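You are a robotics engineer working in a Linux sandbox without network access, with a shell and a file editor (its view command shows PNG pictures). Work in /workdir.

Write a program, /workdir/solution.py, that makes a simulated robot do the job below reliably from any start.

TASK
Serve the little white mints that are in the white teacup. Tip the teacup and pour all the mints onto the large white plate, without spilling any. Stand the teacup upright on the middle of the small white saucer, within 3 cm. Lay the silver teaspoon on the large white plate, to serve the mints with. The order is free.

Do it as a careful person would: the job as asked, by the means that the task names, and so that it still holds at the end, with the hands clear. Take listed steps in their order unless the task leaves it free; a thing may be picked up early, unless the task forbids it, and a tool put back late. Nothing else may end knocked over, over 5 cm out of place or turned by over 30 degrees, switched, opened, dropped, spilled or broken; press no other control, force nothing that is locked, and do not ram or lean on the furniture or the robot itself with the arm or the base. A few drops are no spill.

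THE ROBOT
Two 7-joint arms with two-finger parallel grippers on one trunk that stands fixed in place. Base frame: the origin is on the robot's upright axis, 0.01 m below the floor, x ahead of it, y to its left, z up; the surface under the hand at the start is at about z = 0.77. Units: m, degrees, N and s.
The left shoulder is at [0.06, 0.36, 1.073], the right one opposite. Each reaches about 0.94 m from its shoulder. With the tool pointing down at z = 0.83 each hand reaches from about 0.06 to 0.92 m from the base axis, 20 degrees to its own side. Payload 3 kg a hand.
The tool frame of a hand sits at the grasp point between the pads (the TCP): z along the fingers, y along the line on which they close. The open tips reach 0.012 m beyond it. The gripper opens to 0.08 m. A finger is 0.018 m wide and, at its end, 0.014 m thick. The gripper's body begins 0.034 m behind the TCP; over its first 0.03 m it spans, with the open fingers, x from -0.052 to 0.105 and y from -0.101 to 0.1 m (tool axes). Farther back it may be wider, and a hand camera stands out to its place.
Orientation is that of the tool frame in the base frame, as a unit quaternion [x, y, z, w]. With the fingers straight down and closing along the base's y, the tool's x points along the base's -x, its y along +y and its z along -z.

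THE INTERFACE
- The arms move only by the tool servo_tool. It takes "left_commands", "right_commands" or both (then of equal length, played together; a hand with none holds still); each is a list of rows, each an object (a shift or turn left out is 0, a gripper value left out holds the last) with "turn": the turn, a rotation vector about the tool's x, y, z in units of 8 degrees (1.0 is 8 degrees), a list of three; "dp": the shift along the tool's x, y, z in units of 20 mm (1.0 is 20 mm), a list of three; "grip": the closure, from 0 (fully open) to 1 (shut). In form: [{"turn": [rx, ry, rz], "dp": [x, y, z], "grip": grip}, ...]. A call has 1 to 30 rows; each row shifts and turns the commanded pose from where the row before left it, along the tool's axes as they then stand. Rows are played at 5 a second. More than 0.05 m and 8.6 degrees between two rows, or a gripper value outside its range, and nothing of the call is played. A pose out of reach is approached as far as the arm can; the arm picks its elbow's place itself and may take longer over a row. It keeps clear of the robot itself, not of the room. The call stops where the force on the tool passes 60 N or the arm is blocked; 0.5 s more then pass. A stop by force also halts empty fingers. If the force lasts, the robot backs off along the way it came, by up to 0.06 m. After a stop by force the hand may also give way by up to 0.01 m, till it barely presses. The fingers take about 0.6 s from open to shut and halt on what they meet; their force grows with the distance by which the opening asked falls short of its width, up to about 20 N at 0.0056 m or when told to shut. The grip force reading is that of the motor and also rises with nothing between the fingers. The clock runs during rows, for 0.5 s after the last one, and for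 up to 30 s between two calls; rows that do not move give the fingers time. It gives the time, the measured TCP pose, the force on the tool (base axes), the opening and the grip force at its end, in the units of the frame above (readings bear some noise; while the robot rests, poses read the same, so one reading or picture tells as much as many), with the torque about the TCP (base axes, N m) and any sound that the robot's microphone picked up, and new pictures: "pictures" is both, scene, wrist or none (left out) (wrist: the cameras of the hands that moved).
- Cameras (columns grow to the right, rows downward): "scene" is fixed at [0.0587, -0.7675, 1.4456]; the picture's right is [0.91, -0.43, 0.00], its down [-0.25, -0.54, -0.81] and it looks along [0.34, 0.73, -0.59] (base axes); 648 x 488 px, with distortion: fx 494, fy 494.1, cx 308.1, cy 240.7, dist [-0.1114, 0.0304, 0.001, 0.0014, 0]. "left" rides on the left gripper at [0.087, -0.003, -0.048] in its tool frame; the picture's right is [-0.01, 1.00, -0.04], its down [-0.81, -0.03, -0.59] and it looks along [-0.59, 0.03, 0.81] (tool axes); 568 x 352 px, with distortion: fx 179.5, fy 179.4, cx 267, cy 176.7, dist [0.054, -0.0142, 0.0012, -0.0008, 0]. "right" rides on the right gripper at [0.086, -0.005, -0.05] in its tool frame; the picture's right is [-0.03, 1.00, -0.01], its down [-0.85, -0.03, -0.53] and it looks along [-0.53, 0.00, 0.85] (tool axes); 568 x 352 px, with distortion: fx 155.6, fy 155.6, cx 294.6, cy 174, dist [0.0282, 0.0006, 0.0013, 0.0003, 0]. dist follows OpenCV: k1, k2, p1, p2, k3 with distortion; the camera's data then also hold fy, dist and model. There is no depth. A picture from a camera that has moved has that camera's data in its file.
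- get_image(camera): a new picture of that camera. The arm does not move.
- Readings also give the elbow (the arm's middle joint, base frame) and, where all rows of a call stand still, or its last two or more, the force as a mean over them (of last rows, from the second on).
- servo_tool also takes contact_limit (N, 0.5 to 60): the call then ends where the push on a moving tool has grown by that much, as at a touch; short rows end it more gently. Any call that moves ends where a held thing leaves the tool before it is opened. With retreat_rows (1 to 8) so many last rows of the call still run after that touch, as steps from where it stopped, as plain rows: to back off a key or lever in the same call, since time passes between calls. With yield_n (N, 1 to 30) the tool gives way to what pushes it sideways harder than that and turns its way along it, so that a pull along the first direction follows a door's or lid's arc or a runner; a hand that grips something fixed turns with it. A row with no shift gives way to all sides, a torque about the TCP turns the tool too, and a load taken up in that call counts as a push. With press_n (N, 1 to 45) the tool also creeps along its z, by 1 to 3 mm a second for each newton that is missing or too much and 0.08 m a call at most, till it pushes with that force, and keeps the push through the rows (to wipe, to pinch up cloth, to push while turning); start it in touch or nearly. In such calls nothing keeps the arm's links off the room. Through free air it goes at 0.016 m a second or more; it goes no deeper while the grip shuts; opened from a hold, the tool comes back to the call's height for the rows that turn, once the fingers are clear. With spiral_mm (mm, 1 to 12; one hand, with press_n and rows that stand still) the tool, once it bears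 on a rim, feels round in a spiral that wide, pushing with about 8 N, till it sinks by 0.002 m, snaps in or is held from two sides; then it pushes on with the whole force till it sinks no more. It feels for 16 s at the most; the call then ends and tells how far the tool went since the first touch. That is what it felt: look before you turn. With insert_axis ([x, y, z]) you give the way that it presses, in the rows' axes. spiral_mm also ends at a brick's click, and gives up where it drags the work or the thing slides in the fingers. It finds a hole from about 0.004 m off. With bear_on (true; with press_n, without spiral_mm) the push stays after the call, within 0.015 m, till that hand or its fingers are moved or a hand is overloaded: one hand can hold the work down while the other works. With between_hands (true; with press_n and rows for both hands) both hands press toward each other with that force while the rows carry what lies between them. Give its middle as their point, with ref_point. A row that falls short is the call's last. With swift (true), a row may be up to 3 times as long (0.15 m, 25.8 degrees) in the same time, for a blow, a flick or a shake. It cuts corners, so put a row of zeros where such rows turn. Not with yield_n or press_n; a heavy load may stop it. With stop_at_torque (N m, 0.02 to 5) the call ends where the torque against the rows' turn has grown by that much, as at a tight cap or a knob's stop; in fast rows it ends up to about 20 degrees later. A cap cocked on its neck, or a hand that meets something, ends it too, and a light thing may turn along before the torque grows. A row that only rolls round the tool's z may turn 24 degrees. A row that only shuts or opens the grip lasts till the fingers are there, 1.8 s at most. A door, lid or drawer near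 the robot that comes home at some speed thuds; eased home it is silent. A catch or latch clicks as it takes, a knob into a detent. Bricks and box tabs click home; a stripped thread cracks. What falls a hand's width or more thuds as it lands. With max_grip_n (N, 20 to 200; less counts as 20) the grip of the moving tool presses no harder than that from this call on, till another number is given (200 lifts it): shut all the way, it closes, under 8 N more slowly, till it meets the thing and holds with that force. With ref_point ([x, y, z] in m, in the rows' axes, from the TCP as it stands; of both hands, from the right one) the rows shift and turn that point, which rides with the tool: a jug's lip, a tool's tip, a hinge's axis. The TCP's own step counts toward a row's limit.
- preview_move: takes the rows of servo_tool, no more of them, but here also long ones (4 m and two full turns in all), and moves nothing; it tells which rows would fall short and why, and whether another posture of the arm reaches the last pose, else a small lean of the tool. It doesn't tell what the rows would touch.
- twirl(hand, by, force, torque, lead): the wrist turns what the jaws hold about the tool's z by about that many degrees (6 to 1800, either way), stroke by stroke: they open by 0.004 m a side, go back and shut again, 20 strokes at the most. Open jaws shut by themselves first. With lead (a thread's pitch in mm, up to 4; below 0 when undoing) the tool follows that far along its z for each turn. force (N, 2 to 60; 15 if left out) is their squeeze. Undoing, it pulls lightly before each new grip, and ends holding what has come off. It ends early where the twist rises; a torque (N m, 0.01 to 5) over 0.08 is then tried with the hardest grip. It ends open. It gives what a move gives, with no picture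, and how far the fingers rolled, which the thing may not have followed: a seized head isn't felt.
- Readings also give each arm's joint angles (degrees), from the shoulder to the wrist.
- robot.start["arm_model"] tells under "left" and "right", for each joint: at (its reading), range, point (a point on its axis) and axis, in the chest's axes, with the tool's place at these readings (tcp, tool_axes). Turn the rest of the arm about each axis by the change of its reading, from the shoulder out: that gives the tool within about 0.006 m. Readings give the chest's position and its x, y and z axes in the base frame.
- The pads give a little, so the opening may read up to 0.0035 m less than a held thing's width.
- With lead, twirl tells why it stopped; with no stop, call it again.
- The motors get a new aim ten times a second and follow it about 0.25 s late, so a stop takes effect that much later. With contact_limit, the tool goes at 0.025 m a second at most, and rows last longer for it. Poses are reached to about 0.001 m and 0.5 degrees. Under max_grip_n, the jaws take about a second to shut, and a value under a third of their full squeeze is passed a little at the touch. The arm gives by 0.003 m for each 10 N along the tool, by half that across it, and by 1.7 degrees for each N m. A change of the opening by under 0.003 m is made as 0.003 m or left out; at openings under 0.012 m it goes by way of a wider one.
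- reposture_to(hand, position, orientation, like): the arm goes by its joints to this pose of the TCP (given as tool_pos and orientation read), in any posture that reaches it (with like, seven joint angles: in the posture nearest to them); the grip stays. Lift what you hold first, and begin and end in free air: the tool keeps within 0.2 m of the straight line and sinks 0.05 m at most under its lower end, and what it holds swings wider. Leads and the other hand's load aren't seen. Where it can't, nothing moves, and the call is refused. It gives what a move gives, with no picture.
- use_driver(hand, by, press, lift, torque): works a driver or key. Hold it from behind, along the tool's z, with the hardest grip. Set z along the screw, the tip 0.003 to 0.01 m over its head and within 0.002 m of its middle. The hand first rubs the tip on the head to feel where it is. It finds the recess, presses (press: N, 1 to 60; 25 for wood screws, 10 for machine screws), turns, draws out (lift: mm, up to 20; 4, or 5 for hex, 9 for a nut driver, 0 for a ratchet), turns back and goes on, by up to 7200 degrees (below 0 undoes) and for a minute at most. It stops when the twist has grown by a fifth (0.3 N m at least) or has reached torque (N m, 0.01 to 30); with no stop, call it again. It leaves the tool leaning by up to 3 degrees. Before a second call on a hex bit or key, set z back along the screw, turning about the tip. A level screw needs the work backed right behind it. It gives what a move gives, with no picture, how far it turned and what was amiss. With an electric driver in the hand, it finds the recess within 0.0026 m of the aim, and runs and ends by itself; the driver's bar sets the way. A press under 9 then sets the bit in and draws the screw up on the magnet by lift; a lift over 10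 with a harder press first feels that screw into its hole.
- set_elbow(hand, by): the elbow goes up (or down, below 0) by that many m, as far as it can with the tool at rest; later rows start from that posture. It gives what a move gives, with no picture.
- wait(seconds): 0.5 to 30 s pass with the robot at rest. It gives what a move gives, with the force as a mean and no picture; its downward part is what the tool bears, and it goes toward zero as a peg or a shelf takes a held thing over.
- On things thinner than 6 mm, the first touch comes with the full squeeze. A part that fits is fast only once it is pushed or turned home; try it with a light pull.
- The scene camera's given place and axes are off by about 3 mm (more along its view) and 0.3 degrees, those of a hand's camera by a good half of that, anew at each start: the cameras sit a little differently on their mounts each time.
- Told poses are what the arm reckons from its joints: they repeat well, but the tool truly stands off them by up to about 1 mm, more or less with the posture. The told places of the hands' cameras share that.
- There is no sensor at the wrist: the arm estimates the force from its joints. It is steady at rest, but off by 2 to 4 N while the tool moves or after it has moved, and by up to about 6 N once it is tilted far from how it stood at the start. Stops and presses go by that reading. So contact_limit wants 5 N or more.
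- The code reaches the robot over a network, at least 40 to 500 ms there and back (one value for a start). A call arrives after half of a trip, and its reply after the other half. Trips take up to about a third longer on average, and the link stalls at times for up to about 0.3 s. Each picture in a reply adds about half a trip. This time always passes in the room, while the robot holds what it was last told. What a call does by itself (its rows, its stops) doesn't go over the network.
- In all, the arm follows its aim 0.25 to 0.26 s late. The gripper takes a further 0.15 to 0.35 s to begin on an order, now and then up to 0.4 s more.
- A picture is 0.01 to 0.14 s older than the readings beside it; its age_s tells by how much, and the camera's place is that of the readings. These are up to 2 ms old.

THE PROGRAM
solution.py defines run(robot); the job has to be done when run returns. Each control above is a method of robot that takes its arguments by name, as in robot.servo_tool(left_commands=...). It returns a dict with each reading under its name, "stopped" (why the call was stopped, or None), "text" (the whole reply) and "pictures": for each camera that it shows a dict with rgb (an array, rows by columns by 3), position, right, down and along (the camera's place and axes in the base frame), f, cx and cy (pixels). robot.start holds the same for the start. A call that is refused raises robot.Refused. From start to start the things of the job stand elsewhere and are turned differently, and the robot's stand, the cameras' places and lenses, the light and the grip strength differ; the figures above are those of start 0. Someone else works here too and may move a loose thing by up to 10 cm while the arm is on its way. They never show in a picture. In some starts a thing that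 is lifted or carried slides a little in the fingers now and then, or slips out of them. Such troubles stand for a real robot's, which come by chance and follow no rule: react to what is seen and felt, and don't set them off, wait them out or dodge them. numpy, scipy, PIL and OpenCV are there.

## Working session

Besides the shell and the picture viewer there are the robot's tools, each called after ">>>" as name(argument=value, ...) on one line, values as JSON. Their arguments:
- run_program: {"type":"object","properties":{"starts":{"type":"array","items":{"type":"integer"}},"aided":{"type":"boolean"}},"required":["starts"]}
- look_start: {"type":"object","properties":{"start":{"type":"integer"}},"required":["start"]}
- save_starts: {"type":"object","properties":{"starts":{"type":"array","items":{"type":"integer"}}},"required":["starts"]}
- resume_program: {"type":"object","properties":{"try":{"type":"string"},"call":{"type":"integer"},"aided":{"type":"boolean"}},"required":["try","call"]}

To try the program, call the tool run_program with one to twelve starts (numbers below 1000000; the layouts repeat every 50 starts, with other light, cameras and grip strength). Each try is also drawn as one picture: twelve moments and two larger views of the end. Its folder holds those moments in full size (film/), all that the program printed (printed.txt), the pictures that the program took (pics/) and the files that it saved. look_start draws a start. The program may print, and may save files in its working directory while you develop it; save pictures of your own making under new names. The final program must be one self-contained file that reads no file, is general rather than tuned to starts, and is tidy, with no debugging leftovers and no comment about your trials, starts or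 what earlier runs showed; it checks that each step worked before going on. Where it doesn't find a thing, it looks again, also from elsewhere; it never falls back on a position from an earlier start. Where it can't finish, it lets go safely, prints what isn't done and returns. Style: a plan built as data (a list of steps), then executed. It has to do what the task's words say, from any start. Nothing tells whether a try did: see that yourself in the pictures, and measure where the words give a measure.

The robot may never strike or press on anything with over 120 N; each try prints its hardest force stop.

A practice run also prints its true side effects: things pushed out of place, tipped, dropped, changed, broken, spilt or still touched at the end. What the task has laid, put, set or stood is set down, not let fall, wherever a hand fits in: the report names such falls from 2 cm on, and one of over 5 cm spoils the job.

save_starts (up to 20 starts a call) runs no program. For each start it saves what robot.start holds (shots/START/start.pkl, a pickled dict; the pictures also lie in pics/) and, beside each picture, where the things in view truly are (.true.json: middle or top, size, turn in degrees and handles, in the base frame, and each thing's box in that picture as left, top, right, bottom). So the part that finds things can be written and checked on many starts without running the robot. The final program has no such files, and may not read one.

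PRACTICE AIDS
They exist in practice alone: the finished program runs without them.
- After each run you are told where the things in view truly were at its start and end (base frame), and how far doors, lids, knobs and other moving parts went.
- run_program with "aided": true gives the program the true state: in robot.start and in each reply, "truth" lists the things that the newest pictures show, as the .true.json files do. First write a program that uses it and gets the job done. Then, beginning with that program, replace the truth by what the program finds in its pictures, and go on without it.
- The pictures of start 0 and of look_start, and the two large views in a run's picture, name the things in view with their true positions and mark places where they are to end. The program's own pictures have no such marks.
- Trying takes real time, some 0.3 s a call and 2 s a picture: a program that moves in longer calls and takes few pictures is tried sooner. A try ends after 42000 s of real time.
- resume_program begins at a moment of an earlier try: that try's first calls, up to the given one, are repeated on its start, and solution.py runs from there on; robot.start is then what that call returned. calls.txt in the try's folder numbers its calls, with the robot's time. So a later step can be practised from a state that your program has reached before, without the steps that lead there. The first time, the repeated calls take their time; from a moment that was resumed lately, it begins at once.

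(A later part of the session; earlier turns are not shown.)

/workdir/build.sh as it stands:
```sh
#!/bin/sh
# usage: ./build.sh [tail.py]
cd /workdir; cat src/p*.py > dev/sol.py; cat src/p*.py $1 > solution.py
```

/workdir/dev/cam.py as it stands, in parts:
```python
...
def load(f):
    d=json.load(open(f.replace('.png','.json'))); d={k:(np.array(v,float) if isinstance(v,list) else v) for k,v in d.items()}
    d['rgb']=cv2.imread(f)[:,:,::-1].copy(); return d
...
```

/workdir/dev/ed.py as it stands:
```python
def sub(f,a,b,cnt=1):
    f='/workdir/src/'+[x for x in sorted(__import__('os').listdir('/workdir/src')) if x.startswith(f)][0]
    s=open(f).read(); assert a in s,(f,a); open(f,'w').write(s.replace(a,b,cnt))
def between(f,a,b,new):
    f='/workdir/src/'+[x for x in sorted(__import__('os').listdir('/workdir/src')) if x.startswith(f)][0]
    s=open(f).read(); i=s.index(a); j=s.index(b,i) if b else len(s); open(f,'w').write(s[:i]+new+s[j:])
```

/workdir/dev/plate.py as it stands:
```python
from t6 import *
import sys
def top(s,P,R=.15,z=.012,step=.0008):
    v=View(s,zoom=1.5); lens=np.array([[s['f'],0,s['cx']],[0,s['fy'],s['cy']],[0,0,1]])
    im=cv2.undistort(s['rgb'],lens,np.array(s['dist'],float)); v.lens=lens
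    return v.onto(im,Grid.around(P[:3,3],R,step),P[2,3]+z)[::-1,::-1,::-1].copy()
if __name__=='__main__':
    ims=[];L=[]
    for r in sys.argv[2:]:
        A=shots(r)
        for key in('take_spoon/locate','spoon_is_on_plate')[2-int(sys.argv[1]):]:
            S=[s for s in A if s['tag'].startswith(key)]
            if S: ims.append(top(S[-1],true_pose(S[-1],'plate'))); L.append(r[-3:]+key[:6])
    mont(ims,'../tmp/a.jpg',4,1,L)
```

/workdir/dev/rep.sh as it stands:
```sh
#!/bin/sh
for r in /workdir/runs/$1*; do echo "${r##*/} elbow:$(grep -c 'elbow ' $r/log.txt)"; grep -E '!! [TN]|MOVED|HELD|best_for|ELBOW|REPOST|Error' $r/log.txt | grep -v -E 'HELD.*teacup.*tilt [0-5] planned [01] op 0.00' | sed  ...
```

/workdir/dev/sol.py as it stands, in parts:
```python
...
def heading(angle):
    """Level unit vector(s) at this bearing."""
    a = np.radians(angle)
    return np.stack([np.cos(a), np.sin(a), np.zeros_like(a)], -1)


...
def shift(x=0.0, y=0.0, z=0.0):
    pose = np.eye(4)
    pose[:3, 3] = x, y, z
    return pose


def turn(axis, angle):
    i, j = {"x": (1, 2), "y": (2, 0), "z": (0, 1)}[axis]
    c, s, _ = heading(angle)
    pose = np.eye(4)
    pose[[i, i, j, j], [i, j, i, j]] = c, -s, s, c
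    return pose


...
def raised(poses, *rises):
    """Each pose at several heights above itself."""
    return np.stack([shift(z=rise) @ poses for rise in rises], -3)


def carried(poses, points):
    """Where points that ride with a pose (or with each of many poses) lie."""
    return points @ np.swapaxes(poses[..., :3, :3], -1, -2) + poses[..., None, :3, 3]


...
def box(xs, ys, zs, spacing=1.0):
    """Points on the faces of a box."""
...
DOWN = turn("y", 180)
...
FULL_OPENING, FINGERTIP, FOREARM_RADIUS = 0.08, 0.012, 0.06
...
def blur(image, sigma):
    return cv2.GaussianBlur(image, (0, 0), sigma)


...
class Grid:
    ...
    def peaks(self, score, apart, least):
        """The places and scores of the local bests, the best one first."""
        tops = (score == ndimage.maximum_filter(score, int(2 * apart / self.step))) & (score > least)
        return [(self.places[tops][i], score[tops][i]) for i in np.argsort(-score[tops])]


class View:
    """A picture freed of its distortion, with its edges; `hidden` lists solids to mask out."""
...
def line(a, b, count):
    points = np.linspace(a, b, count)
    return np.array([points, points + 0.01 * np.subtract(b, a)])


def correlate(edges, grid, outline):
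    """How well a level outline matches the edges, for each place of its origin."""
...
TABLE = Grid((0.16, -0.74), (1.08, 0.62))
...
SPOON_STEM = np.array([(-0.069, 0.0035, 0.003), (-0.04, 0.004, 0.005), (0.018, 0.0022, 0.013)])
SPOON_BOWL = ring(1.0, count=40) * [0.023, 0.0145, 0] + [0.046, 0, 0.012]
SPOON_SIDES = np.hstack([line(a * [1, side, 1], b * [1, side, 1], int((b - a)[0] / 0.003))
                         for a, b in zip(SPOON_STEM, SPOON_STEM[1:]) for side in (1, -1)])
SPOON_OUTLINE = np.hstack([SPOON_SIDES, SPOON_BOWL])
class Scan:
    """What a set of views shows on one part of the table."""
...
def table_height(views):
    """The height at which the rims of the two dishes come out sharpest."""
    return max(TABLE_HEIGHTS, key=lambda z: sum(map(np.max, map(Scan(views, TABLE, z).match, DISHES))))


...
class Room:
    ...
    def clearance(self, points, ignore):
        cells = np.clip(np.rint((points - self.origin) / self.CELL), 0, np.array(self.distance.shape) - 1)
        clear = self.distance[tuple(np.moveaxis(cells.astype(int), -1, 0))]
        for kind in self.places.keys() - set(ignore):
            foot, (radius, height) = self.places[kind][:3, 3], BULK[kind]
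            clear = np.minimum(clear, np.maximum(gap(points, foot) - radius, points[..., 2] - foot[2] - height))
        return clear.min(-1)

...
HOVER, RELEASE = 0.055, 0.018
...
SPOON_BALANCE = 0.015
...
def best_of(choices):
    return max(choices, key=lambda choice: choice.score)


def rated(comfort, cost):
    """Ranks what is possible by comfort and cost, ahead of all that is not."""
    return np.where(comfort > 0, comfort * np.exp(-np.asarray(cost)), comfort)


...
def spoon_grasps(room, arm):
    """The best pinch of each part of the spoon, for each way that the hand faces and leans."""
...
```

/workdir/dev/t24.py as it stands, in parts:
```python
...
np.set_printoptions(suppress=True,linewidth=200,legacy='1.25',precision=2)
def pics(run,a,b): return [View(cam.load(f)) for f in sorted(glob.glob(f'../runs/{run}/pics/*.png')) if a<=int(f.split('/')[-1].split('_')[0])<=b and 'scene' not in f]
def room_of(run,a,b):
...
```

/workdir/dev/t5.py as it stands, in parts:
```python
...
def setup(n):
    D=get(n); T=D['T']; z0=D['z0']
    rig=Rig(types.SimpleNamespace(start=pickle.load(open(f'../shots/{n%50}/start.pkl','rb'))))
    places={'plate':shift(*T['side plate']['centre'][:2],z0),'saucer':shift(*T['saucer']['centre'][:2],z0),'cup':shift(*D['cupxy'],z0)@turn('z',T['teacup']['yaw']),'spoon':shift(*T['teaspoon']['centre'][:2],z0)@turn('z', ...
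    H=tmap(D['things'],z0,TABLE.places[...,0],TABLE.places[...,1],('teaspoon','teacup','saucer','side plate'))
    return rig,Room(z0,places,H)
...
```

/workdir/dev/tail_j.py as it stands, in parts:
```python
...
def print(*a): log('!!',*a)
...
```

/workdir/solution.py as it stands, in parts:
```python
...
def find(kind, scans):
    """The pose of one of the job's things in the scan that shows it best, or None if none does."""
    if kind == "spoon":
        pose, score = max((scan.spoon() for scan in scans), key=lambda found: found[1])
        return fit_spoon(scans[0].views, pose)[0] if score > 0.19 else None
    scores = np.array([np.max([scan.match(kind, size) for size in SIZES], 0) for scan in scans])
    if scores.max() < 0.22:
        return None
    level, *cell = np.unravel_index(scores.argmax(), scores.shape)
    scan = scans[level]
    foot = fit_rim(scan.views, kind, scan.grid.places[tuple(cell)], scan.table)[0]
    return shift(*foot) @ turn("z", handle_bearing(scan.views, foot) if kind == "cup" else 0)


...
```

```bash
cd /workdir && dev/rep.sh 044; grep -E "offset_seen|find \('spoon|# spoon" runs/044_start23/log.txt | sed 's/array//' | tr -s ' ' | tr '\n' ';' | cut -c1-3500
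```

```text
044_start23 elbow:11
 # best_for left spoon 0.0 0.0 w 0.006 o 0.08 x -0.041 ypr [132. 0. 30.]
!! the spoon has moved
 # best_for left spoon 0.0 0.0 w 0.006 o 0.08 x -0.041 ypr [132. 0. 30.]
!! the left hand has no clear way
 # best_for left spoon 0.0 0.0 w 0.006 o 0.08 x -0.041 ypr [132. 0. 30.]
 MOVED 927.0 teaspoon [0.66 0.329 0.762] -128.0 -> [0.643 0.321 0.762] 159.0 18
 HELD 937.6 teaspoon [ 3. 46. -1.] tilt 18 planned 0 op 0.0182
!! the fingers got no good hold on the spoon
 # best_for left spoon 0.0 -0.01 w 0.006 o 0.08 x 0.008 ypr [36. 6. 40.]
!! no hand can get at the spoon
!! the spoon is not where it was
!! the spoon is not where it was
 # best_for left spoon 0.0 -0.02 w 0.006 o 0.07 x 0.022 ypr [30. 0. 40.]
!! no hand can get at the spoon
!! the spoon is not where it was
!! the spoon is not where it was
 # best_for left spoon 0.0 -0.01 w 0.006 o 0.08 x 0.022 ypr [36. 6. 40.]
!! no hand can get at the spoon
!! NOT done: lay the spoon on the plate.
 # spoon 0.19; # find ('spoon', None); # spoon 0.2; # spoon 0.16; # find ('spoon', (([0.663, 0.327, 0.754]), -132)); # offset_seen ('spoon', ([40., -4., -4.])); # spoon 0.18; # spoon 0.13; # find ('spoon', None); # spoon 0.23; # spoon 0.23; # find ('spoon', (([0.659, 0.329, 0.754]), -128)); # spoon 0.2; # spoon 0.16; # find ('spoon', (([0.66 , 0.326, 0.754]), -128)); # spoon 0.2; # spoon 0.19; # find ('spoon', (([0.66 , 0.327, 0.754]), -131)); # spoon 0.24; # spoon 0.17; # find ('spoon', (([0.641, 0.32 , 0.754]), 158)); # spoon 0.22; # spoon 0.19; # find ('spoon', (([0.639, 0.324, 0.754]), 156)); # spoon 0.25; # spoon 0.16; # find ('spoon', (([0.642, 0.321, 0.754]), 158)); # spoon 0.19; # spoon 0.15; # find ('spoon', None); # spoon 0.21; # spoon 0.15; # find ('spoon', (([0.642, 0.32 , 0.754]), 158)); # spoon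 0.16; # spoon 0.13; # find ('spoon', None); # spoon 0.23; # spoon 0.16; # find ('spoon', (([0.642, 0.32 , 0.754]), 158)); # spoon 0.22; # spoon 0.18; # find ('spoon', (([0.639, 0.324, 0.754]), 156)); # spoon 0.24; # spoon 0.16; # find ('spoon', (([0.642, 0.321, 0.754]), 158)); # spoon 0.17; # spoon 0.13; # find ('spoon', None); # spoon 0.21; # spoon 0.17; # find ('spoon', (([0.642, 0.32 , 0.754]), 157)); # spoon 0.19; # spoon 0.16; # find ('spoon', None); # spoon 0.23; # spoon 0.16; # find ('spoon', (([0.642, 0.32 , 0.754]), 158)); # spoon 0.21; # spoon 0.17; # find ('spoon', (([0.642, 0.321, 0.754]), 156)); # spoon 0.27; # spoon 0.18; # find ('spoon', (([0.642, 0.32 , 0.754]), 158));
```

```bash
cd /workdir/dev && nproc && free -m | head -2 && cat > t25.py <<'E'
from t5 import *
import multiprocessing as mp
def one(n):
    rig,room=setup(n); rng=np.random.default_rng(n); P0=room.places['spoon']; out=[]
    room.places['cup']=room.places['saucer']
    for k in range(800):
        d=heading(rng.uniform(0,360))*rng.uniform(.04,.1); P=shift(*d)@P0
        flung=len(out)>=10
        if flung:
            P=P@turn('z',rng.uniform(0,360))
            if room.clearance(carried(P,SPOON_OUTLINE[0]),('spoon',))<.002: continue
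        elif min(room.clearance(carried(shift(*d*s)@P0,SPOON_OUTLINE[0]),('spoon',)) for s in(.25,.5,.75,1))<.006: continue
        room.places['spoon']=P
        r=best_of(spoon_grasps(room,rig.arms['left'])).score
        if r<=.05: r=max(r,best_of(spoon_grasps(room,rig.arms['right'])).score)
        out.append((n,flung,r,P))
        if len(out)==16: break
    return out
if __name__=='__main__':
    with mp.Pool(2) as p: R=sum(p.map(one,range(20),1),[])
    pickle.dump(R,open('../tmp/t25.pkl','wb'))
    for f in(0,1):
        s=np.array([r[2] for r in R if r[1]==f]); print(f,len(s),[(t,int((s<=t).sum())) for t in(0,.005,.01,.02,.03,.05,.1)])
E
time OMP_NUM_THREADS=1 python t25.py
```

```text
2
               total        used        free      shared  buff/cache   available
Mem:            3983         321        3451          13         451        3662
0 200 [(0, 3), (0.005, 13), (0.01, 16), (0.02, 22), (0.03, 25), (0.05, 29), (0.1, 41)]
1 120 [(0, 2), (0.005, 11), (0.01, 13), (0.02, 13), (0.03, 14), (0.05, 17), (0.1, 25)]
real	3m45.222s
user	7m6.899s
sys	0m2.716s
```

```bash
cd /workdir/dev && cat > t26.py <<'E'
from t5 import *
import multiprocessing as mp
Draw=namedtuple('Draw','score hand pose pull')
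def choose_draw(room,arm,leans=(0,)):
    spoon=room.places['spoon']; ignore=('spoon',)
    tips=[(x,0,np.interp(x,*SPOON_STEM[:,::2].T)) for x in (0.05,0.018,-0.014,-0.046)]
    poses=np.array([spoon@shift(*tip)@turn('z',yaw)@turn('y',-lean)@DOWN@shift(z=-FINGERTIP) for tip in tips for yaw in range(0,360,10) for lean in leans])
    comfort=room.comfort(arm,raised(poses,0,HOVER),ignore=ignore).min(1)
    if comfort.max()<=0: return Draw(comfort.max(),arm.name,poses[0],np.zeros(3))
    poses,comfort=poses[comfort>0],comfort[comfort>0]
    draws=[]
    for pull in (far*heading(b) for far in (0.03,0.06,0.09) for b in range(0,360,15)):
        steps=np.array([shift(*pull*share) for share in (0,.25,.5,.75,1)])
        free=room.clearance(carried(steps@spoon,SPOON_OUTLINE[0]),ignore)
        if free[1:].min()<min(free[0],.004): continue
        roomy=room.clearance(carried(steps[-1]@spoon,np.array([[SPOON_BALANCE,0,.045]])),ignore)
        c=np.minimum(comfort,room.comfort(arm,steps[1:]@poses[:,None],ignore=ignore).min(1))
        # straight pinches
        P=np.array([steps[-1]@spoon@shift(x,0,.012)@turn('z',f+s)@turn('y',-l)@DOWN for x in(.018,0,-.014) for f in(0,180) for s in(-24,-12,0,12,24) for l in(-20,0,20)])
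        g=np.sort(np.maximum(room.comfort(arm,P,.04,ignore=ignore),0))[-8:].mean()
        sc=rated(c,3*norm(pull))*g
        draws.append(Draw(sc.max(),arm.name,poses[sc.argmax()],pull))
    return best_of(draws) if draws else Draw(-1,arm.name,poses[0],np.zeros(3))
def one(r):
    n,fl,s,P=r; rig,room=setup(n); room.places['cup']=room.places['saucer']; room.places['spoon']=P; out=[n,int(fl),'%.3f'%s,P[:2,3]]
    for leans in((0,),(-15,0,15)):
        room.places['spoon']=P; t=time.time()
        d=best_of([choose_draw(room,a,leans) for a in rig.arms.values()]); t=time.time()-t
        room.places['spoon']=shift(*d.pull)@P
        out+=['| %.2f'%d.score,'x%d'%((inv(P)@d.pose)[0,3]*1000),(d.pull@P[:3,:3])[:2],'-> %.2f'%best_of([g for a in rig.arms.values() for g in spoon_grasps(room,a)]).score,'%ds'%t]
    print(*out,flush=True)
if __name__=='__main__':
    with mp.Pool(2) as p: p.map(one,[r for r in pickle.load(open('../tmp/t25.pkl','rb')) if r[2]<=.03],1)
E
time OMP_NUM_THREADS=1 python t26.py
```

```text
3 0 0.008 [0.89 0.16] | -2.65 x49 [0. 0.] -> 0.01 0s | -0.62 x53 [0. 0.] -> 0.01 0s
3 0 0.027 [0.88 0.15] | -2.42 x50 [0. 0.] -> 0.03 0s | -0.38 x53 [0. 0.] -> 0.03 0s
3 0 -0.001 [0.86 0.2 ] | -0.90 x49 [0. 0.] -> -0.00 0s | -0.03 x53 [0. 0.] -> -0.00 0s
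3 0 -0.013 [0.87 0.2 ] | -1.49 x49 [0. 0.] -> -0.01 0s | -0.00 x-46 [ 0.01 -0.03] -> 0.00 0s
3 1 0.021 [0.89 0.14] | -1.96 x50 [0. 0.] -> 0.02 0s | -0.02 x53 [0. 0.] -> 0.02 0s
3 1 0.000 [0.92 0.11] | -2.65 x50 [0. 0.] -> 0.00 0s | -0.63 x53 [0. 0.] -> 0.00 0s
3 1 0.002 [0.85 0.17] | -0.22 x49 [0. 0.] -> 0.00 0s | -0.02 x53 [0. 0.] -> 0.00 0s
3 1 0.004 [0.88 0.17] | -1.93 x50 [0. 0.] -> 0.00 0s | 0.00 x17 [ 0.05 -0.03] -> 0.23 0s
3 1 0.003 [0.91 0.15] | -2.10 x50 [0. 0.] -> 0.00 0s | -0.06 x53 [0. 0.] -> 0.00 0s
7 0 0.013 [0.71 0.19] | -0.09 x50 [0. 0.] -> 0.01 0s | 0.07 x53 [ 0.09 -0.01] -> 0.96 0s
8 0 0.000 [0.84 0.25] | -0.00 x18 [-0.03  0.01] -> 0.01 0s | 0.00 x-11 [-0.04  0.05] -> 0.41 0s
9 0 0.013 [0.82 0.17] | 0.02 x49 [0.06 0.01] -> 0.28 0s | 0.05 x49 [ 0.03 -0.  ] -> 0.09 0s
9 0 -0.004 [0.77 0.3 ] | -0.06 x50 [0. 0.] -> -0.00 0s | -0.06 x53 [0. 0.] -> -0.00 0s
9 0 0.020 [0.78 0.26] | 0.00 x-14 [-0.02 -0.06] -> 0.20 0s | 0.00 x-14 [-0.02 -0.06] -> 0.20 0s
9 1 -0.015 [0.7  0.22] | -0.22 x49 [0. 0.] -> -0.01 0s | 0.00 x52 [0.03 0.  ] -> 0.01 0s
11 0 0.004 [0.78 0.1 ] | -0.21 x50 [0. 0.] -> 0.00 0s | 0.00 x52 [ 0.   -0.03] -> 0.06 0s
10 0 0.009 [0.68 0.12] | 0.00 x49 [ 0.04 -0.04] -> 0.48 0s | 0.00 x49 [ 0.04 -0.04] -> 0.48 0s
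11 0 0.007 [0.89 0.1 ] | -2.22 x50 [0. 0.] -> 0.01 0s | -0.18 x53 [0. 0.] -> 0.01 0s
11 0 0.001 [0.89 0.17] | -1.92 x50 [0. 0.] -> 0.00 0s | -0.00 x53 [0. 0.] -> 0.00 0s
11 0 0.011 [0.88 0.08] | -2.23 x50 [0. 0.] -> 0.01 0s | -0.19 x53 [0. 0.] -> 0.01 0s
11 1 0.000 [0.79 0.16] | -0.00 x50 [-0.03 -0.01] -> 0.00 0s | 0.00 x48 [-0.06  0.02] -> 0.25 0s
11 1 0.000 [0.81 0.07] | -0.22 x49 [0. 0.] -> 0.00 0s | -0.00 x51 [ 0.01 -0.03] -> 0.10 0s
12 0 0.024 [0.82 0.19] | 0.11 x50 [ 0.   -0.09] -> 0.92 0s | 0.27 x20 [ 0.   -0.06] -> 0.79 1s
13 0 0.005 [0.78 0.14] | 0.08 x49 [0.09 0.02] -> 0.68 0s | 0.08 x49 [0.09 0.02] -> 0.68 0s
13 0 0.013 [0.8  0.18] | 0.00 x49 [ 0.06 -0.01] -> 0.81 0s | 0.15 x49 [0.06 0.01] -> 0.65 0s
13 0 0.013 [0.68 0.18] | 0.00 x50 [ 0.06 -0.07] -> 0.84 0s | 0.16 x50 [ 0.04 -0.05] -> 0.81 0s
13 1 0.002 [0.82 0.15] | -0.22 x50 [0. 0.] -> 0.00 0s | -0.08 x53 [0. 0.] -> 0.00 0s
13 1 0.010 [0.8  0.18] | 0.00 x-13 [0.04 0.08] -> 0.72 0s | 0.10 x16 [0.07 0.05] -> 0.89 0s
13 1 -0.004 [0.76 0.13] | -0.22 x49 [0. 0.] -> -0.00 0s | -0.11 x53 [0. 0.] -> -0.00 0s
13 1 0.000 [0.77 0.13] | -0.14 x50 [0. 0.] -> 0.00 0s | 0.00 x-46 [-0.05  0.03] -> 0.15 0s
14 0 0.002 [0.79 0.28] | -0.02 x49 [0. 0.] -> 0.00 0s | -0.00 x-15 [-0.03  0.  ] -> 0.15 0s
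14 0 0.005 [0.71 0.26] | -0.06 x50 [0. 0.] -> 0.00 0s | -0.00 x46 [0.   0.03] -> 0.16 0s
14 0 0.000 [0.7  0.24] | -0.12 x49 [0. 0.] -> 0.00 0s | -0.05 x53 [0. 0.] -> 0.00 0s
14 1 0.008 [0.78 0.29] | -0.00 x18 [-0.03  0.01] -> 0.07 0s | 0.01 x16 [-0.03 -0.01] -> 0.24 0s
16 1 0.004 [0.87 0.35] | -0.13 x49 [0. 0.] -> 0.00 0s | 0.18 x-13 [0.01 0.06] -> 0.79 0s
18 0 0.001 [0.74 0.2 ] | -0.14 x50 [0. 0.] -> 0.00 0s | 0.00 x49 [ 0.04 -0.08] -> 0.46 0s
18 0 0.021 [0.66 0.22] | 0.00 x49 [ 0.09 -0.01] -> 0.78 0s | 0.12 x52 [ 0.06 -0.  ] -> 0.38 1s
18 0 0.000 [0.75 0.19] | -0.10 x49 [0. 0.] -> 0.00 0s | 0.00 x-14 [ 0.06 -0.07] -> 0.40 0s
18 0 0.002 [0.73 0.18] | -0.00 x17 [-0.03  0.01] -> 0.00 0s | 0.01 x17 [ 0.06 -0.07] -> 0.66 0s
real	1m25.476s
user	2m34.649s
sys	0m3.980s
```

```bash
cd /workdir/dev; ls -d ../runs/*/pics | wc -l; cat > t27.py <<'E'
from t24 import *
import multiprocessing as mp,re
def maps(self):
    edges = self.edges(0.008); busy = blur(norm(edges, axis=-1), 2)
    beyond = np.hstack([line((-0.11, side, 0), (-0.08, side, 0), 12) for side in (0.0035, -0.0035)]); M=[]
    for yaw in range(0, 360, 4):
        stem, bowl, tail = (np.maximum(correlate(edges, self.grid, carried(turn("z", yaw), outline)), 0) for outline in (SPOON_SIDES, SPOON_BOWL, beyond))
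        flanks = sum(np.roll(busy, -np.round(point[:2] / self.grid.step).astype(int), (0, 1)) for point in carried(turn("z", yaw), box((-0.05, -0.01), (-0.017, 0.017), (0, 0))))
        M.append(np.sqrt(stem * bowl) - tail / 4 - flanks / 8)
    return np.max(M,0)
def one(run):
    fs=[f for f in sorted(glob.glob(f'../runs/{run}/pics/*.png')) if '/000_' not in f][:18]
    if len(fs)<18: return
    views=[View(cam.load(f)) for f in fs]; table=table_height(views); sc=Scan(views,TABLE,table)
    pk=TABLE.peaks(maps(sc),.06,.05)[:3]
    print(run,' '.join('%.2f@%.2f,%.2f'%(s,*p) for p,s in pk),flush=True)
if __name__=='__main__':
    runs=sorted(r.split('/')[-1] for r in glob.glob('../runs/0*') if r.split('/')[-1][:3] in('033','034','035','038','039','040'))
    with mp.Pool(2) as p: p.map(one,runs,1)
E
time OMP_NUM_THREADS=1 python t27.py
```

```text
153
033_start159 0.30@0.79,0.22 0.11@0.65,-0.42 0.10@0.25,-0.18
033_start158 0.19@0.79,0.21 0.13@0.66,-0.41 0.13@0.29,-0.39
033_start164 0.27@0.74,0.29 0.11@0.65,-0.39 0.10@0.18,-0.31
033_start168 0.22@0.70,0.21 0.12@0.57,-0.40 0.11@0.67,-0.71
033_start169 0.27@0.77,0.20 0.13@0.69,-0.40 0.12@0.31,-0.09
033_start200 0.36@0.72,0.14 0.14@0.51,-0.42 0.11@0.24,-0.35
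034_start202 0.34@0.82,0.09 0.15@0.53,-0.45 0.11@0.97,0.22
034_start206 0.29@0.63,0.08 0.14@0.53,-0.37 0.12@0.24,-0.32
034_start210 0.35@0.76,0.16 0.13@0.57,-0.68 0.13@0.63,-0.67
034_start211 0.22@0.81,0.12 0.13@0.55,-0.48 0.10@0.19,-0.17
034_start213 0.32@0.75,0.20 0.10@0.73,-0.38 0.09@0.19,0.12
034_start216 0.30@0.78,0.37 0.12@0.32,0.31 0.11@0.27,0.10
035_start201 0.26@0.75,0.25 0.13@0.29,-0.25 0.13@0.26,-0.39
035_start205 0.33@0.62,0.15 0.12@0.28,0.24 0.12@0.29,0.15
035_start207 0.33@0.64,0.17 0.12@0.68,-0.54 0.12@0.64,-0.67
035_start211 0.22@0.81,0.12 0.12@0.59,-0.51 0.10@0.68,-0.42
035_start214 0.26@0.74,0.29 0.11@0.65,-0.39 0.10@0.18,-0.01
035_start217 0.30@0.76,0.27 0.13@0.56,-0.41 0.12@0.30,-0.45
038_start168 0.22@0.70,0.21 0.12@0.57,-0.40 0.11@0.71,-0.55
038_start201 0.25@0.75,0.26 0.13@0.29,-0.25 0.13@0.26,-0.39
038_start205 0.34@0.62,0.15 0.12@0.28,0.25 0.11@0.29,0.15
038_start260 0.27@0.76,0.16 0.10@0.55,-0.55 0.09@0.28,-0.33
038_start262 0.30@0.80,0.27 0.16@0.51,-0.43 0.14@0.27,-0.32
038_start266 0.35@0.78,0.37 0.12@0.32,0.31 0.11@0.22,-0.22
039_start100 0.30@0.72,0.14 0.13@0.52,-0.42 0.13@0.24,-0.34
039_start164 0.27@0.74,0.29 0.11@0.18,-0.40 0.10@0.65,-0.39
039_start252 0.26@0.81,0.09 0.14@0.53,-0.44 0.12@0.45,-0.51
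039_start256 0.27@0.63,0.08 0.11@0.53,-0.37 0.10@0.24,-0.32
039_start265 0.29@0.74,0.32 0.11@0.32,-0.35 0.11@0.19,-0.29
039_start269 0.29@0.77,0.20 0.13@0.59,-0.44 0.11@0.28,0.19
040_start20 0.26@0.83,0.22 0.13@0.57,-0.41 0.13@0.30,-0.34
040_start21 0.32@0.79,0.24 0.13@0.67,-0.42 0.10@0.64,-0.62
040_start22 0.28@0.75,0.21 0.11@0.53,-0.40 0.10@0.22,0.37
040_start23 0.32@0.74,0.28 0.12@0.63,-0.37 0.12@0.25,-0.27
040_start24 0.25@0.70,0.14 0.15@0.51,-0.45 0.10@0.71,0.05
040_start25 0.23@0.72,0.25 0.11@0.48,-0.40 0.09@0.28,-0.46
real	3m46.507s
user	7m7.482s
sys	0m5.880s
```

```bash
cd /workdir/dev && python - <<'E'
from ed import *
sub('p4','if score > 0.19 else None','if score > 0.17 else None')
E
cd .. && ./build.sh && cp solution.py tmp/final_v2.py && tail -5 solution.py
```

```text
    job = Job(robot)
    for step in PLAN:
        possible = step is PLAN[0] or job.knows_the_table()
        done = possible and carry_out(step, job, (Trouble, robot.Refused))
        print(f"{'Done' if done else 'NOT done'}: {step.goal}.")
```

>>> run_program(starts=[23,26,27,28,29,30])

```text
start 23: the program ran to its end; ended at 742 s after 322 calls; force stops 0; side effects: none; picture: runs/045_start23/film.png
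truly, at the start (base frame, m): teacup middle [0.328, 0.055, 0.786], turned -70.0 degrees; side plate middle [0.408, -0.372, 0.765], turned -94.0 degrees; saucer top [0.349, 0.243, 0.761], turned -95.0 degrees; teaspoon middle [0.743, 0.276, 0.762], turned 86.0 degrees; poetry book middle [0.704, -0.418, 0.786], turned 43.0 degrees; travel book middle [0.704, -0.418, 0.766], turned 56.0 degrees; tea timer middle [0.706, 0.045, 0.813], turned 45.0 degrees; tumbler middle [0.65, 0.242, 0.801], turned 130.0 degrees; saucer middle [0.349, 0.243, 0.765], turned -95.0 degrees; mug middle [0.632, 0.365, 0.802], turned -115.0 degrees
truly, at the end (base frame, m): teacup middle [0.358, 0.243, 0.792], turned -18.0 degrees; side plate middle [0.408, -0.372, 0.765], turned -94.0 degrees; saucer top [0.349, 0.243, 0.761], turned -95.0 degrees; teaspoon middle [0.387, -0.335, 0.768], turned 17.0 degrees; water jug middle [0.601, 0.692, 0.86], turned 136.0 degrees; mug middle [0.578, 0.521, 0.802], turned 155.0 degrees
truly, parts that move: spray bottle trigger turns from 0 (shut) to 20 (open) degrees: -0 at the start, -0 to -0 on the way, -0 at the end
Done: find the things on the table.
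Done: pour all the mints onto the plate.
Done: stand the cup on the middle of the saucer.
Trying to lay the spoon on the plate: stopped in row 17 (left hand): the held thing left the tool; the commanded pose is now the measured one
Done: lay the spoon on the plate.
Done: see that the cup is still on the saucer.
Done: clear the hands.

start 26: the program ran to its end; ended at 537 s after 222 calls; force stops 0; side effects: none; picture: runs/045_start26/film.png
truly, at the start (base frame, m): teacup middle [0.568, -0.079, 0.784], turned -177.0 degrees; side plate middle [0.398, -0.335, 0.763], turned 154.0 degrees; saucer top [0.468, 0.203, 0.76], turned -122.0 degrees; teaspoon middle [0.679, 0.006, 0.76], turned -82.0 degrees; tumbler middle [0.639, 0.154, 0.799], turned 32.0 degrees; poetry book middle [0.669, -0.499, 0.784], turned 129.0 degrees; travel book middle [0.669, -0.499, 0.765], turned 142.0 degrees; tea timer middle [0.765, -0.026, 0.816], turned 120.0 degrees; mug middle [0.698, 0.317, 0.801], turned -173.0 degrees; saucer middle [0.468, 0.203, 0.763], turned -122.0 degrees
truly, at the end (base frame, m): teacup middle [0.465, 0.193, 0.791], turned -121.0 degrees; side plate middle [0.398, -0.335, 0.763], turned 153.0 degrees; saucer top [0.468, 0.203, 0.76], turned -122.0 degrees; teaspoon middle [0.406, -0.307, 0.768], turned 164.0 degrees
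truly, parts that move: kettle lid turns from 0 (shut) to 82 (open) degrees: -0 at the start, -0 to -0 on the way, -0 at the end
Done: find the things on the table.
Done: pour all the mints onto the plate.
Done: stand the cup on the middle of the saucer.
Done: lay the spoon on the plate.
Done: see that the cup is still on the saucer.
Done: clear the hands.

start 27: the program ran to its end; ended at 476 s after 223 calls; force stops 0; side effects: none; picture: runs/045_start27/film.png
truly, at the start (base frame, m): teacup middle [0.634, -0.046, 0.8], turned -83.0 degrees; side plate middle [0.408, -0.16, 0.779], turned 169.0 degrees; saucer top [0.442, 0.338, 0.775], turned 60.0 degrees; teaspoon middle [0.738, 0.322, 0.776], turned 79.0 degrees; saucer middle [0.442, 0.338, 0.779], turned 60.0 degrees; poetry book middle [0.651, -0.39, 0.799], turned 128.0 degrees; tumbler middle [0.636, 0.223, 0.815], turned 113.0 degrees; travel book middle [0.651, -0.39, 0.78], turned 141.0 degrees; tea timer middle [0.694, 0.148, 0.829], turned 93.0 degrees; mug middle [0.636, 0.421, 0.816], turned -139.0 degrees; lid middle [0.927, -0.442, 0.857], turned 68.0 degrees
truly, at the end (base frame, m): teacup middle [0.447, 0.328, 0.806], turned -80.0 degrees; side plate middle [0.408, -0.16, 0.779], turned 169.0 degrees; saucer top [0.442, 0.338, 0.775], turned 60.0 degrees; teaspoon middle [0.394, -0.181, 0.782], turned 150.0 degrees; water jug middle [0.592, 0.797, 0.874], turned 85.0 degrees; mug middle [0.597, 0.557, 0.816], turned 111.0 degrees
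truly, parts that move: kettle lid turns from 0 (shut) to 82 (open) degrees: -0 at the start, -0 to -0 on the way, -0 at the end
Done: find the things on the table.
Done: pour all the mints onto the plate.
Done: stand the cup on the middle of the saucer.
Done: lay the spoon on the plate.
Done: see that the cup is still on the saucer.
Done: clear the hands.

start 28: the program ran to its end; ended at 558 s after 236 calls; force stops 0; side effects: none; picture: runs/045_start28/film.png
truly, at the start (base frame, m): teacup middle [0.636, 0.033, 0.784], turned -162.0 degrees; side plate middle [0.491, -0.279, 0.763], turned -71.0 degrees; saucer top [0.554, 0.322, 0.76], turned 119.0 degrees; teaspoon middle [0.871, 0.25, 0.76], turned -61.0 degrees; tumbler middle [0.751, 0.262, 0.799], turned 42.0 degrees; saucer middle [0.554, 0.322, 0.763], turned 119.0 degrees; mug middle [0.787, 0.431, 0.801], turned -137.0 degrees; tea timer middle [0.831, 0.143, 0.813], turned 78.0 degrees; poetry book middle [0.711, -0.394, 0.785], turned 51.0 degrees
truly, at the end (base frame, m): teacup middle [0.547, 0.329, 0.791], turned 130.0 degrees; side plate middle [0.491, -0.279, 0.763], turned -71.0 degrees; saucer top [0.554, 0.322, 0.76], turned 119.0 degrees; teaspoon middle [0.496, -0.256, 0.77], turned -11.0 degrees
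truly, parts that move: spray bottle trigger turns from 0 (shut) to 20 (open) degrees: -0 at the start, -0 to -0 on the way, -0 at the end
Done: find the things on the table.
Done: pour all the mints onto the plate.
Done: stand the cup on the middle of the saucer.
Done: lay the spoon on the plate.
Done: see that the cup is still on the saucer.
Done: clear the hands.

start 29: the program ran to its end; ended at 891 s after 380 calls; force stops 0; side effects: none; picture: runs/045_start29/film.png
truly, at the start (base frame, m): teacup middle [0.49, 0.101, 0.8], turned -88.0 degrees; side plate middle [0.495, -0.427, 0.779], turned -157.0 degrees; saucer top [0.485, 0.394, 0.776], turned 103.0 degrees; teaspoon middle [0.721, 0.155, 0.777], turned 155.0 degrees; tumbler middle [0.751, 0.273, 0.815], turned 75.0 degrees; saucer middle [0.485, 0.394, 0.779], turned 103.0 degrees; tea timer middle [0.846, 0.112, 0.828], turned 53.0 degrees; poetry book middle [0.83, -0.379, 0.8], turned 100.0 degrees; travel book middle [0.83, -0.379, 0.781], turned 113.0 degrees; mug middle [0.741, 0.434, 0.817], turned 161.0 degrees; sugar bowl lid middle [0.894, 0.262, 0.845], turned 153.0 degrees
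truly, at the end (base frame, m): teacup middle [0.471, 0.386, 0.807], turned -166.0 degrees; side plate middle [0.495, -0.427, 0.779], turned -157.0 degrees; saucer top [0.485, 0.394, 0.776], turned 103.0 degrees; teaspoon middle [0.495, -0.399, 0.784], turned -1.0 degrees; saucer middle [0.485, 0.394, 0.779], turned 103.0 degrees
Done: find the things on the table.
Done: pour all the mints onto the plate.
Done: stand the cup on the middle of the saucer.
Trying to lay the spoon on the plate: the spoon has moved
Trying to lay the spoon on the plate: stopped in row 20 (right hand): the held thing left the tool; the commanded pose is now the measured one
Done: lay the spoon on the plate.
Done: see that the cup is still on the saucer.
Done: clear the hands.

start 30: the program ran to its end; ended at 511 s after 225 calls; force stops 0; side effects: none; picture: runs/045_start30/film.png
truly, at the start (base frame, m): teacup middle [0.41, -0.05, 0.796], turned 172.0 degrees; side plate middle [0.468, -0.281, 0.775], turned -162.0 degrees; saucer top [0.492, 0.097, 0.771], turned -38.0 degrees; teaspoon middle [0.824, 0.261, 0.772], turned 89.0 degrees; tea timer middle [0.753, 0.11, 0.823], turned 37.0 degrees; tumbler middle [0.627, 0.238, 0.811], turned 112.0 degrees; saucer middle [0.492, 0.097, 0.775], turned -38.0 degrees; mug middle [0.73, 0.329, 0.812], turned -128.0 degrees; sugar bowl lid middle [0.93, 0.21, 0.841], turned 60.0 degrees; poetry book middle [0.673, -0.423, 0.797], turned 42.0 degrees; mug middle [0.714, 0.464, 0.812], turned 99.0 degrees; travel book middle [0.673, -0.423, 0.777], turned 55.0 degrees; sugar bowl middle [0.93, 0.21, 0.797], turned 60.0 degrees
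truly, at the end (base frame, m): teacup middle [0.483, 0.097, 0.802], turned -178.0 degrees; side plate middle [0.468, -0.281, 0.775], turned -162.0 degrees; saucer top [0.492, 0.097, 0.771], turned -38.0 degrees; teaspoon middle [0.452, -0.257, 0.779], turned 32.0 degrees; water jug middle [0.677, 0.771, 0.87], turned 62.0 degrees
truly, parts that move: kettle lid turns from 0 (shut) to 82 (open) degrees: -0 at the start, -0 to -0 on the way, -0 at the end
Done: find the things on the table.
Done: pour all the mints onto the plate.
Done: stand the cup on the middle of the saucer.
Done: lay the spoon on the plate.
Done: see that the cup is still on the saucer.
Done: clear the hands.
```

View /workdir/runs/045_start29/film.png

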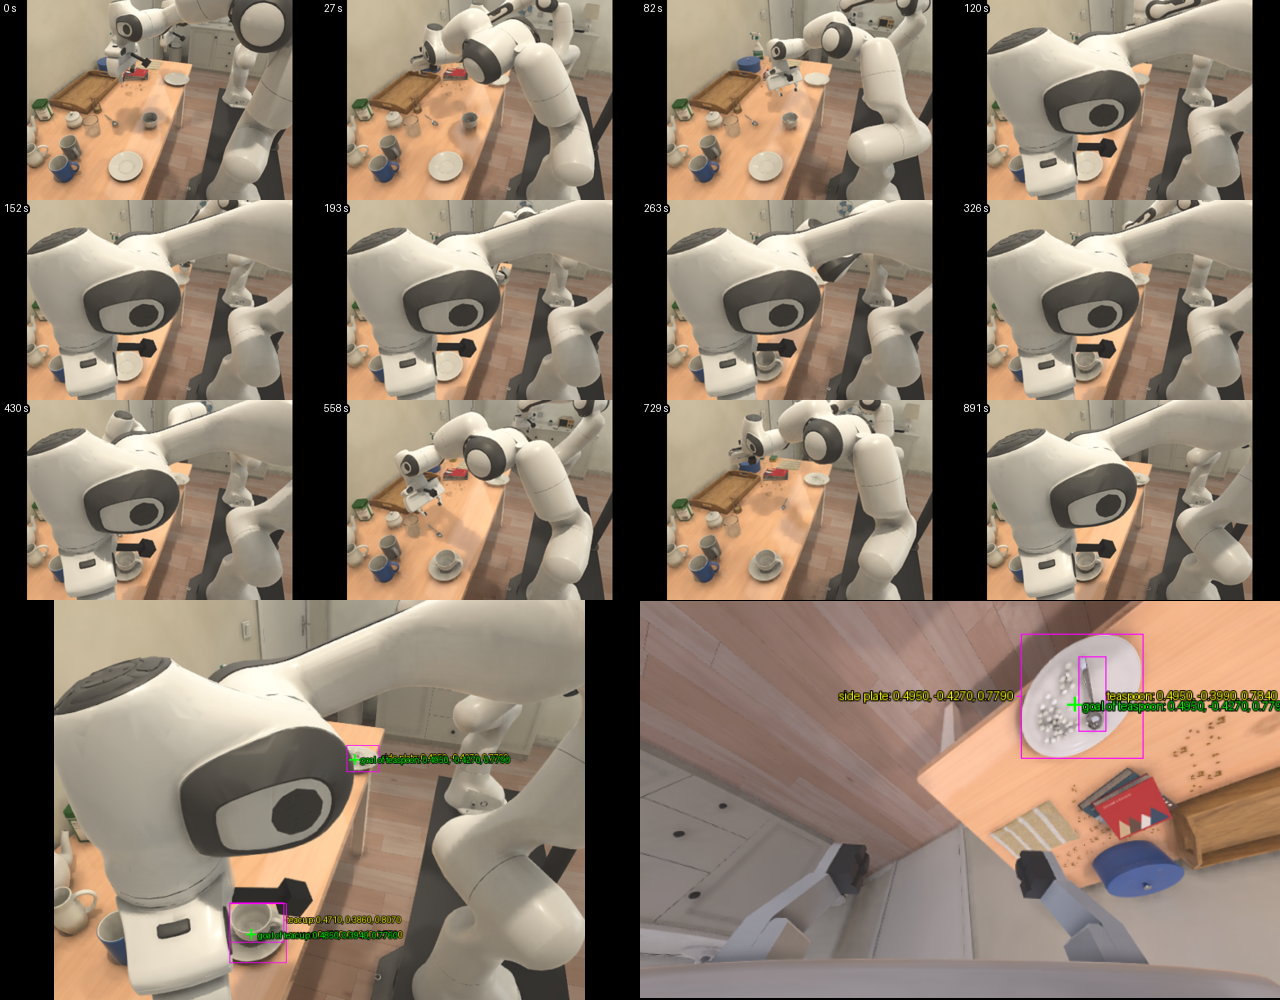

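```bash
cd /workdir; cat dev/plates.py
```

```text
from plate import *
import glob
ims=[];L=[]
for d in [d for a in sys.argv[1:] for d in sorted(glob.glob('../runs/'+a+'*'))]:
    try: A=shots(d[8:])
    except Exception: continue
    S=[s for s in A if s['tag'].startswith(('take_spoon/locate','pour_only/locate'))][:4]
    if not S: continue
    c=[top(s,true_pose(S[-1],'plate'),R=.1,step=.0009) for s in S]
    im=max(c,key=lambda i:(i[50:170,50:170]<250).mean()+1e-4*i.mean()); g=im.mean(2); lo,hi=np.percentile(g[50:170,50:170],[1,99.5])
    ims.append(cv2.cvtColor(((g-lo)/(hi-lo)*230+15).clip(0,255).astype(np.uint8),cv2.COLOR_GRAY2BGR)); L.append(d[-3:])
mont(ims,'../tmp/a.jpg',6,1,L)
```

```bash
cd /workdir && cmp solution.py tmp/final_v2.py && echo same && ls runs | tail -7
```

```text
same
044_start23
045_start23
045_start26
045_start27
045_start28
045_start29
045_start30
```

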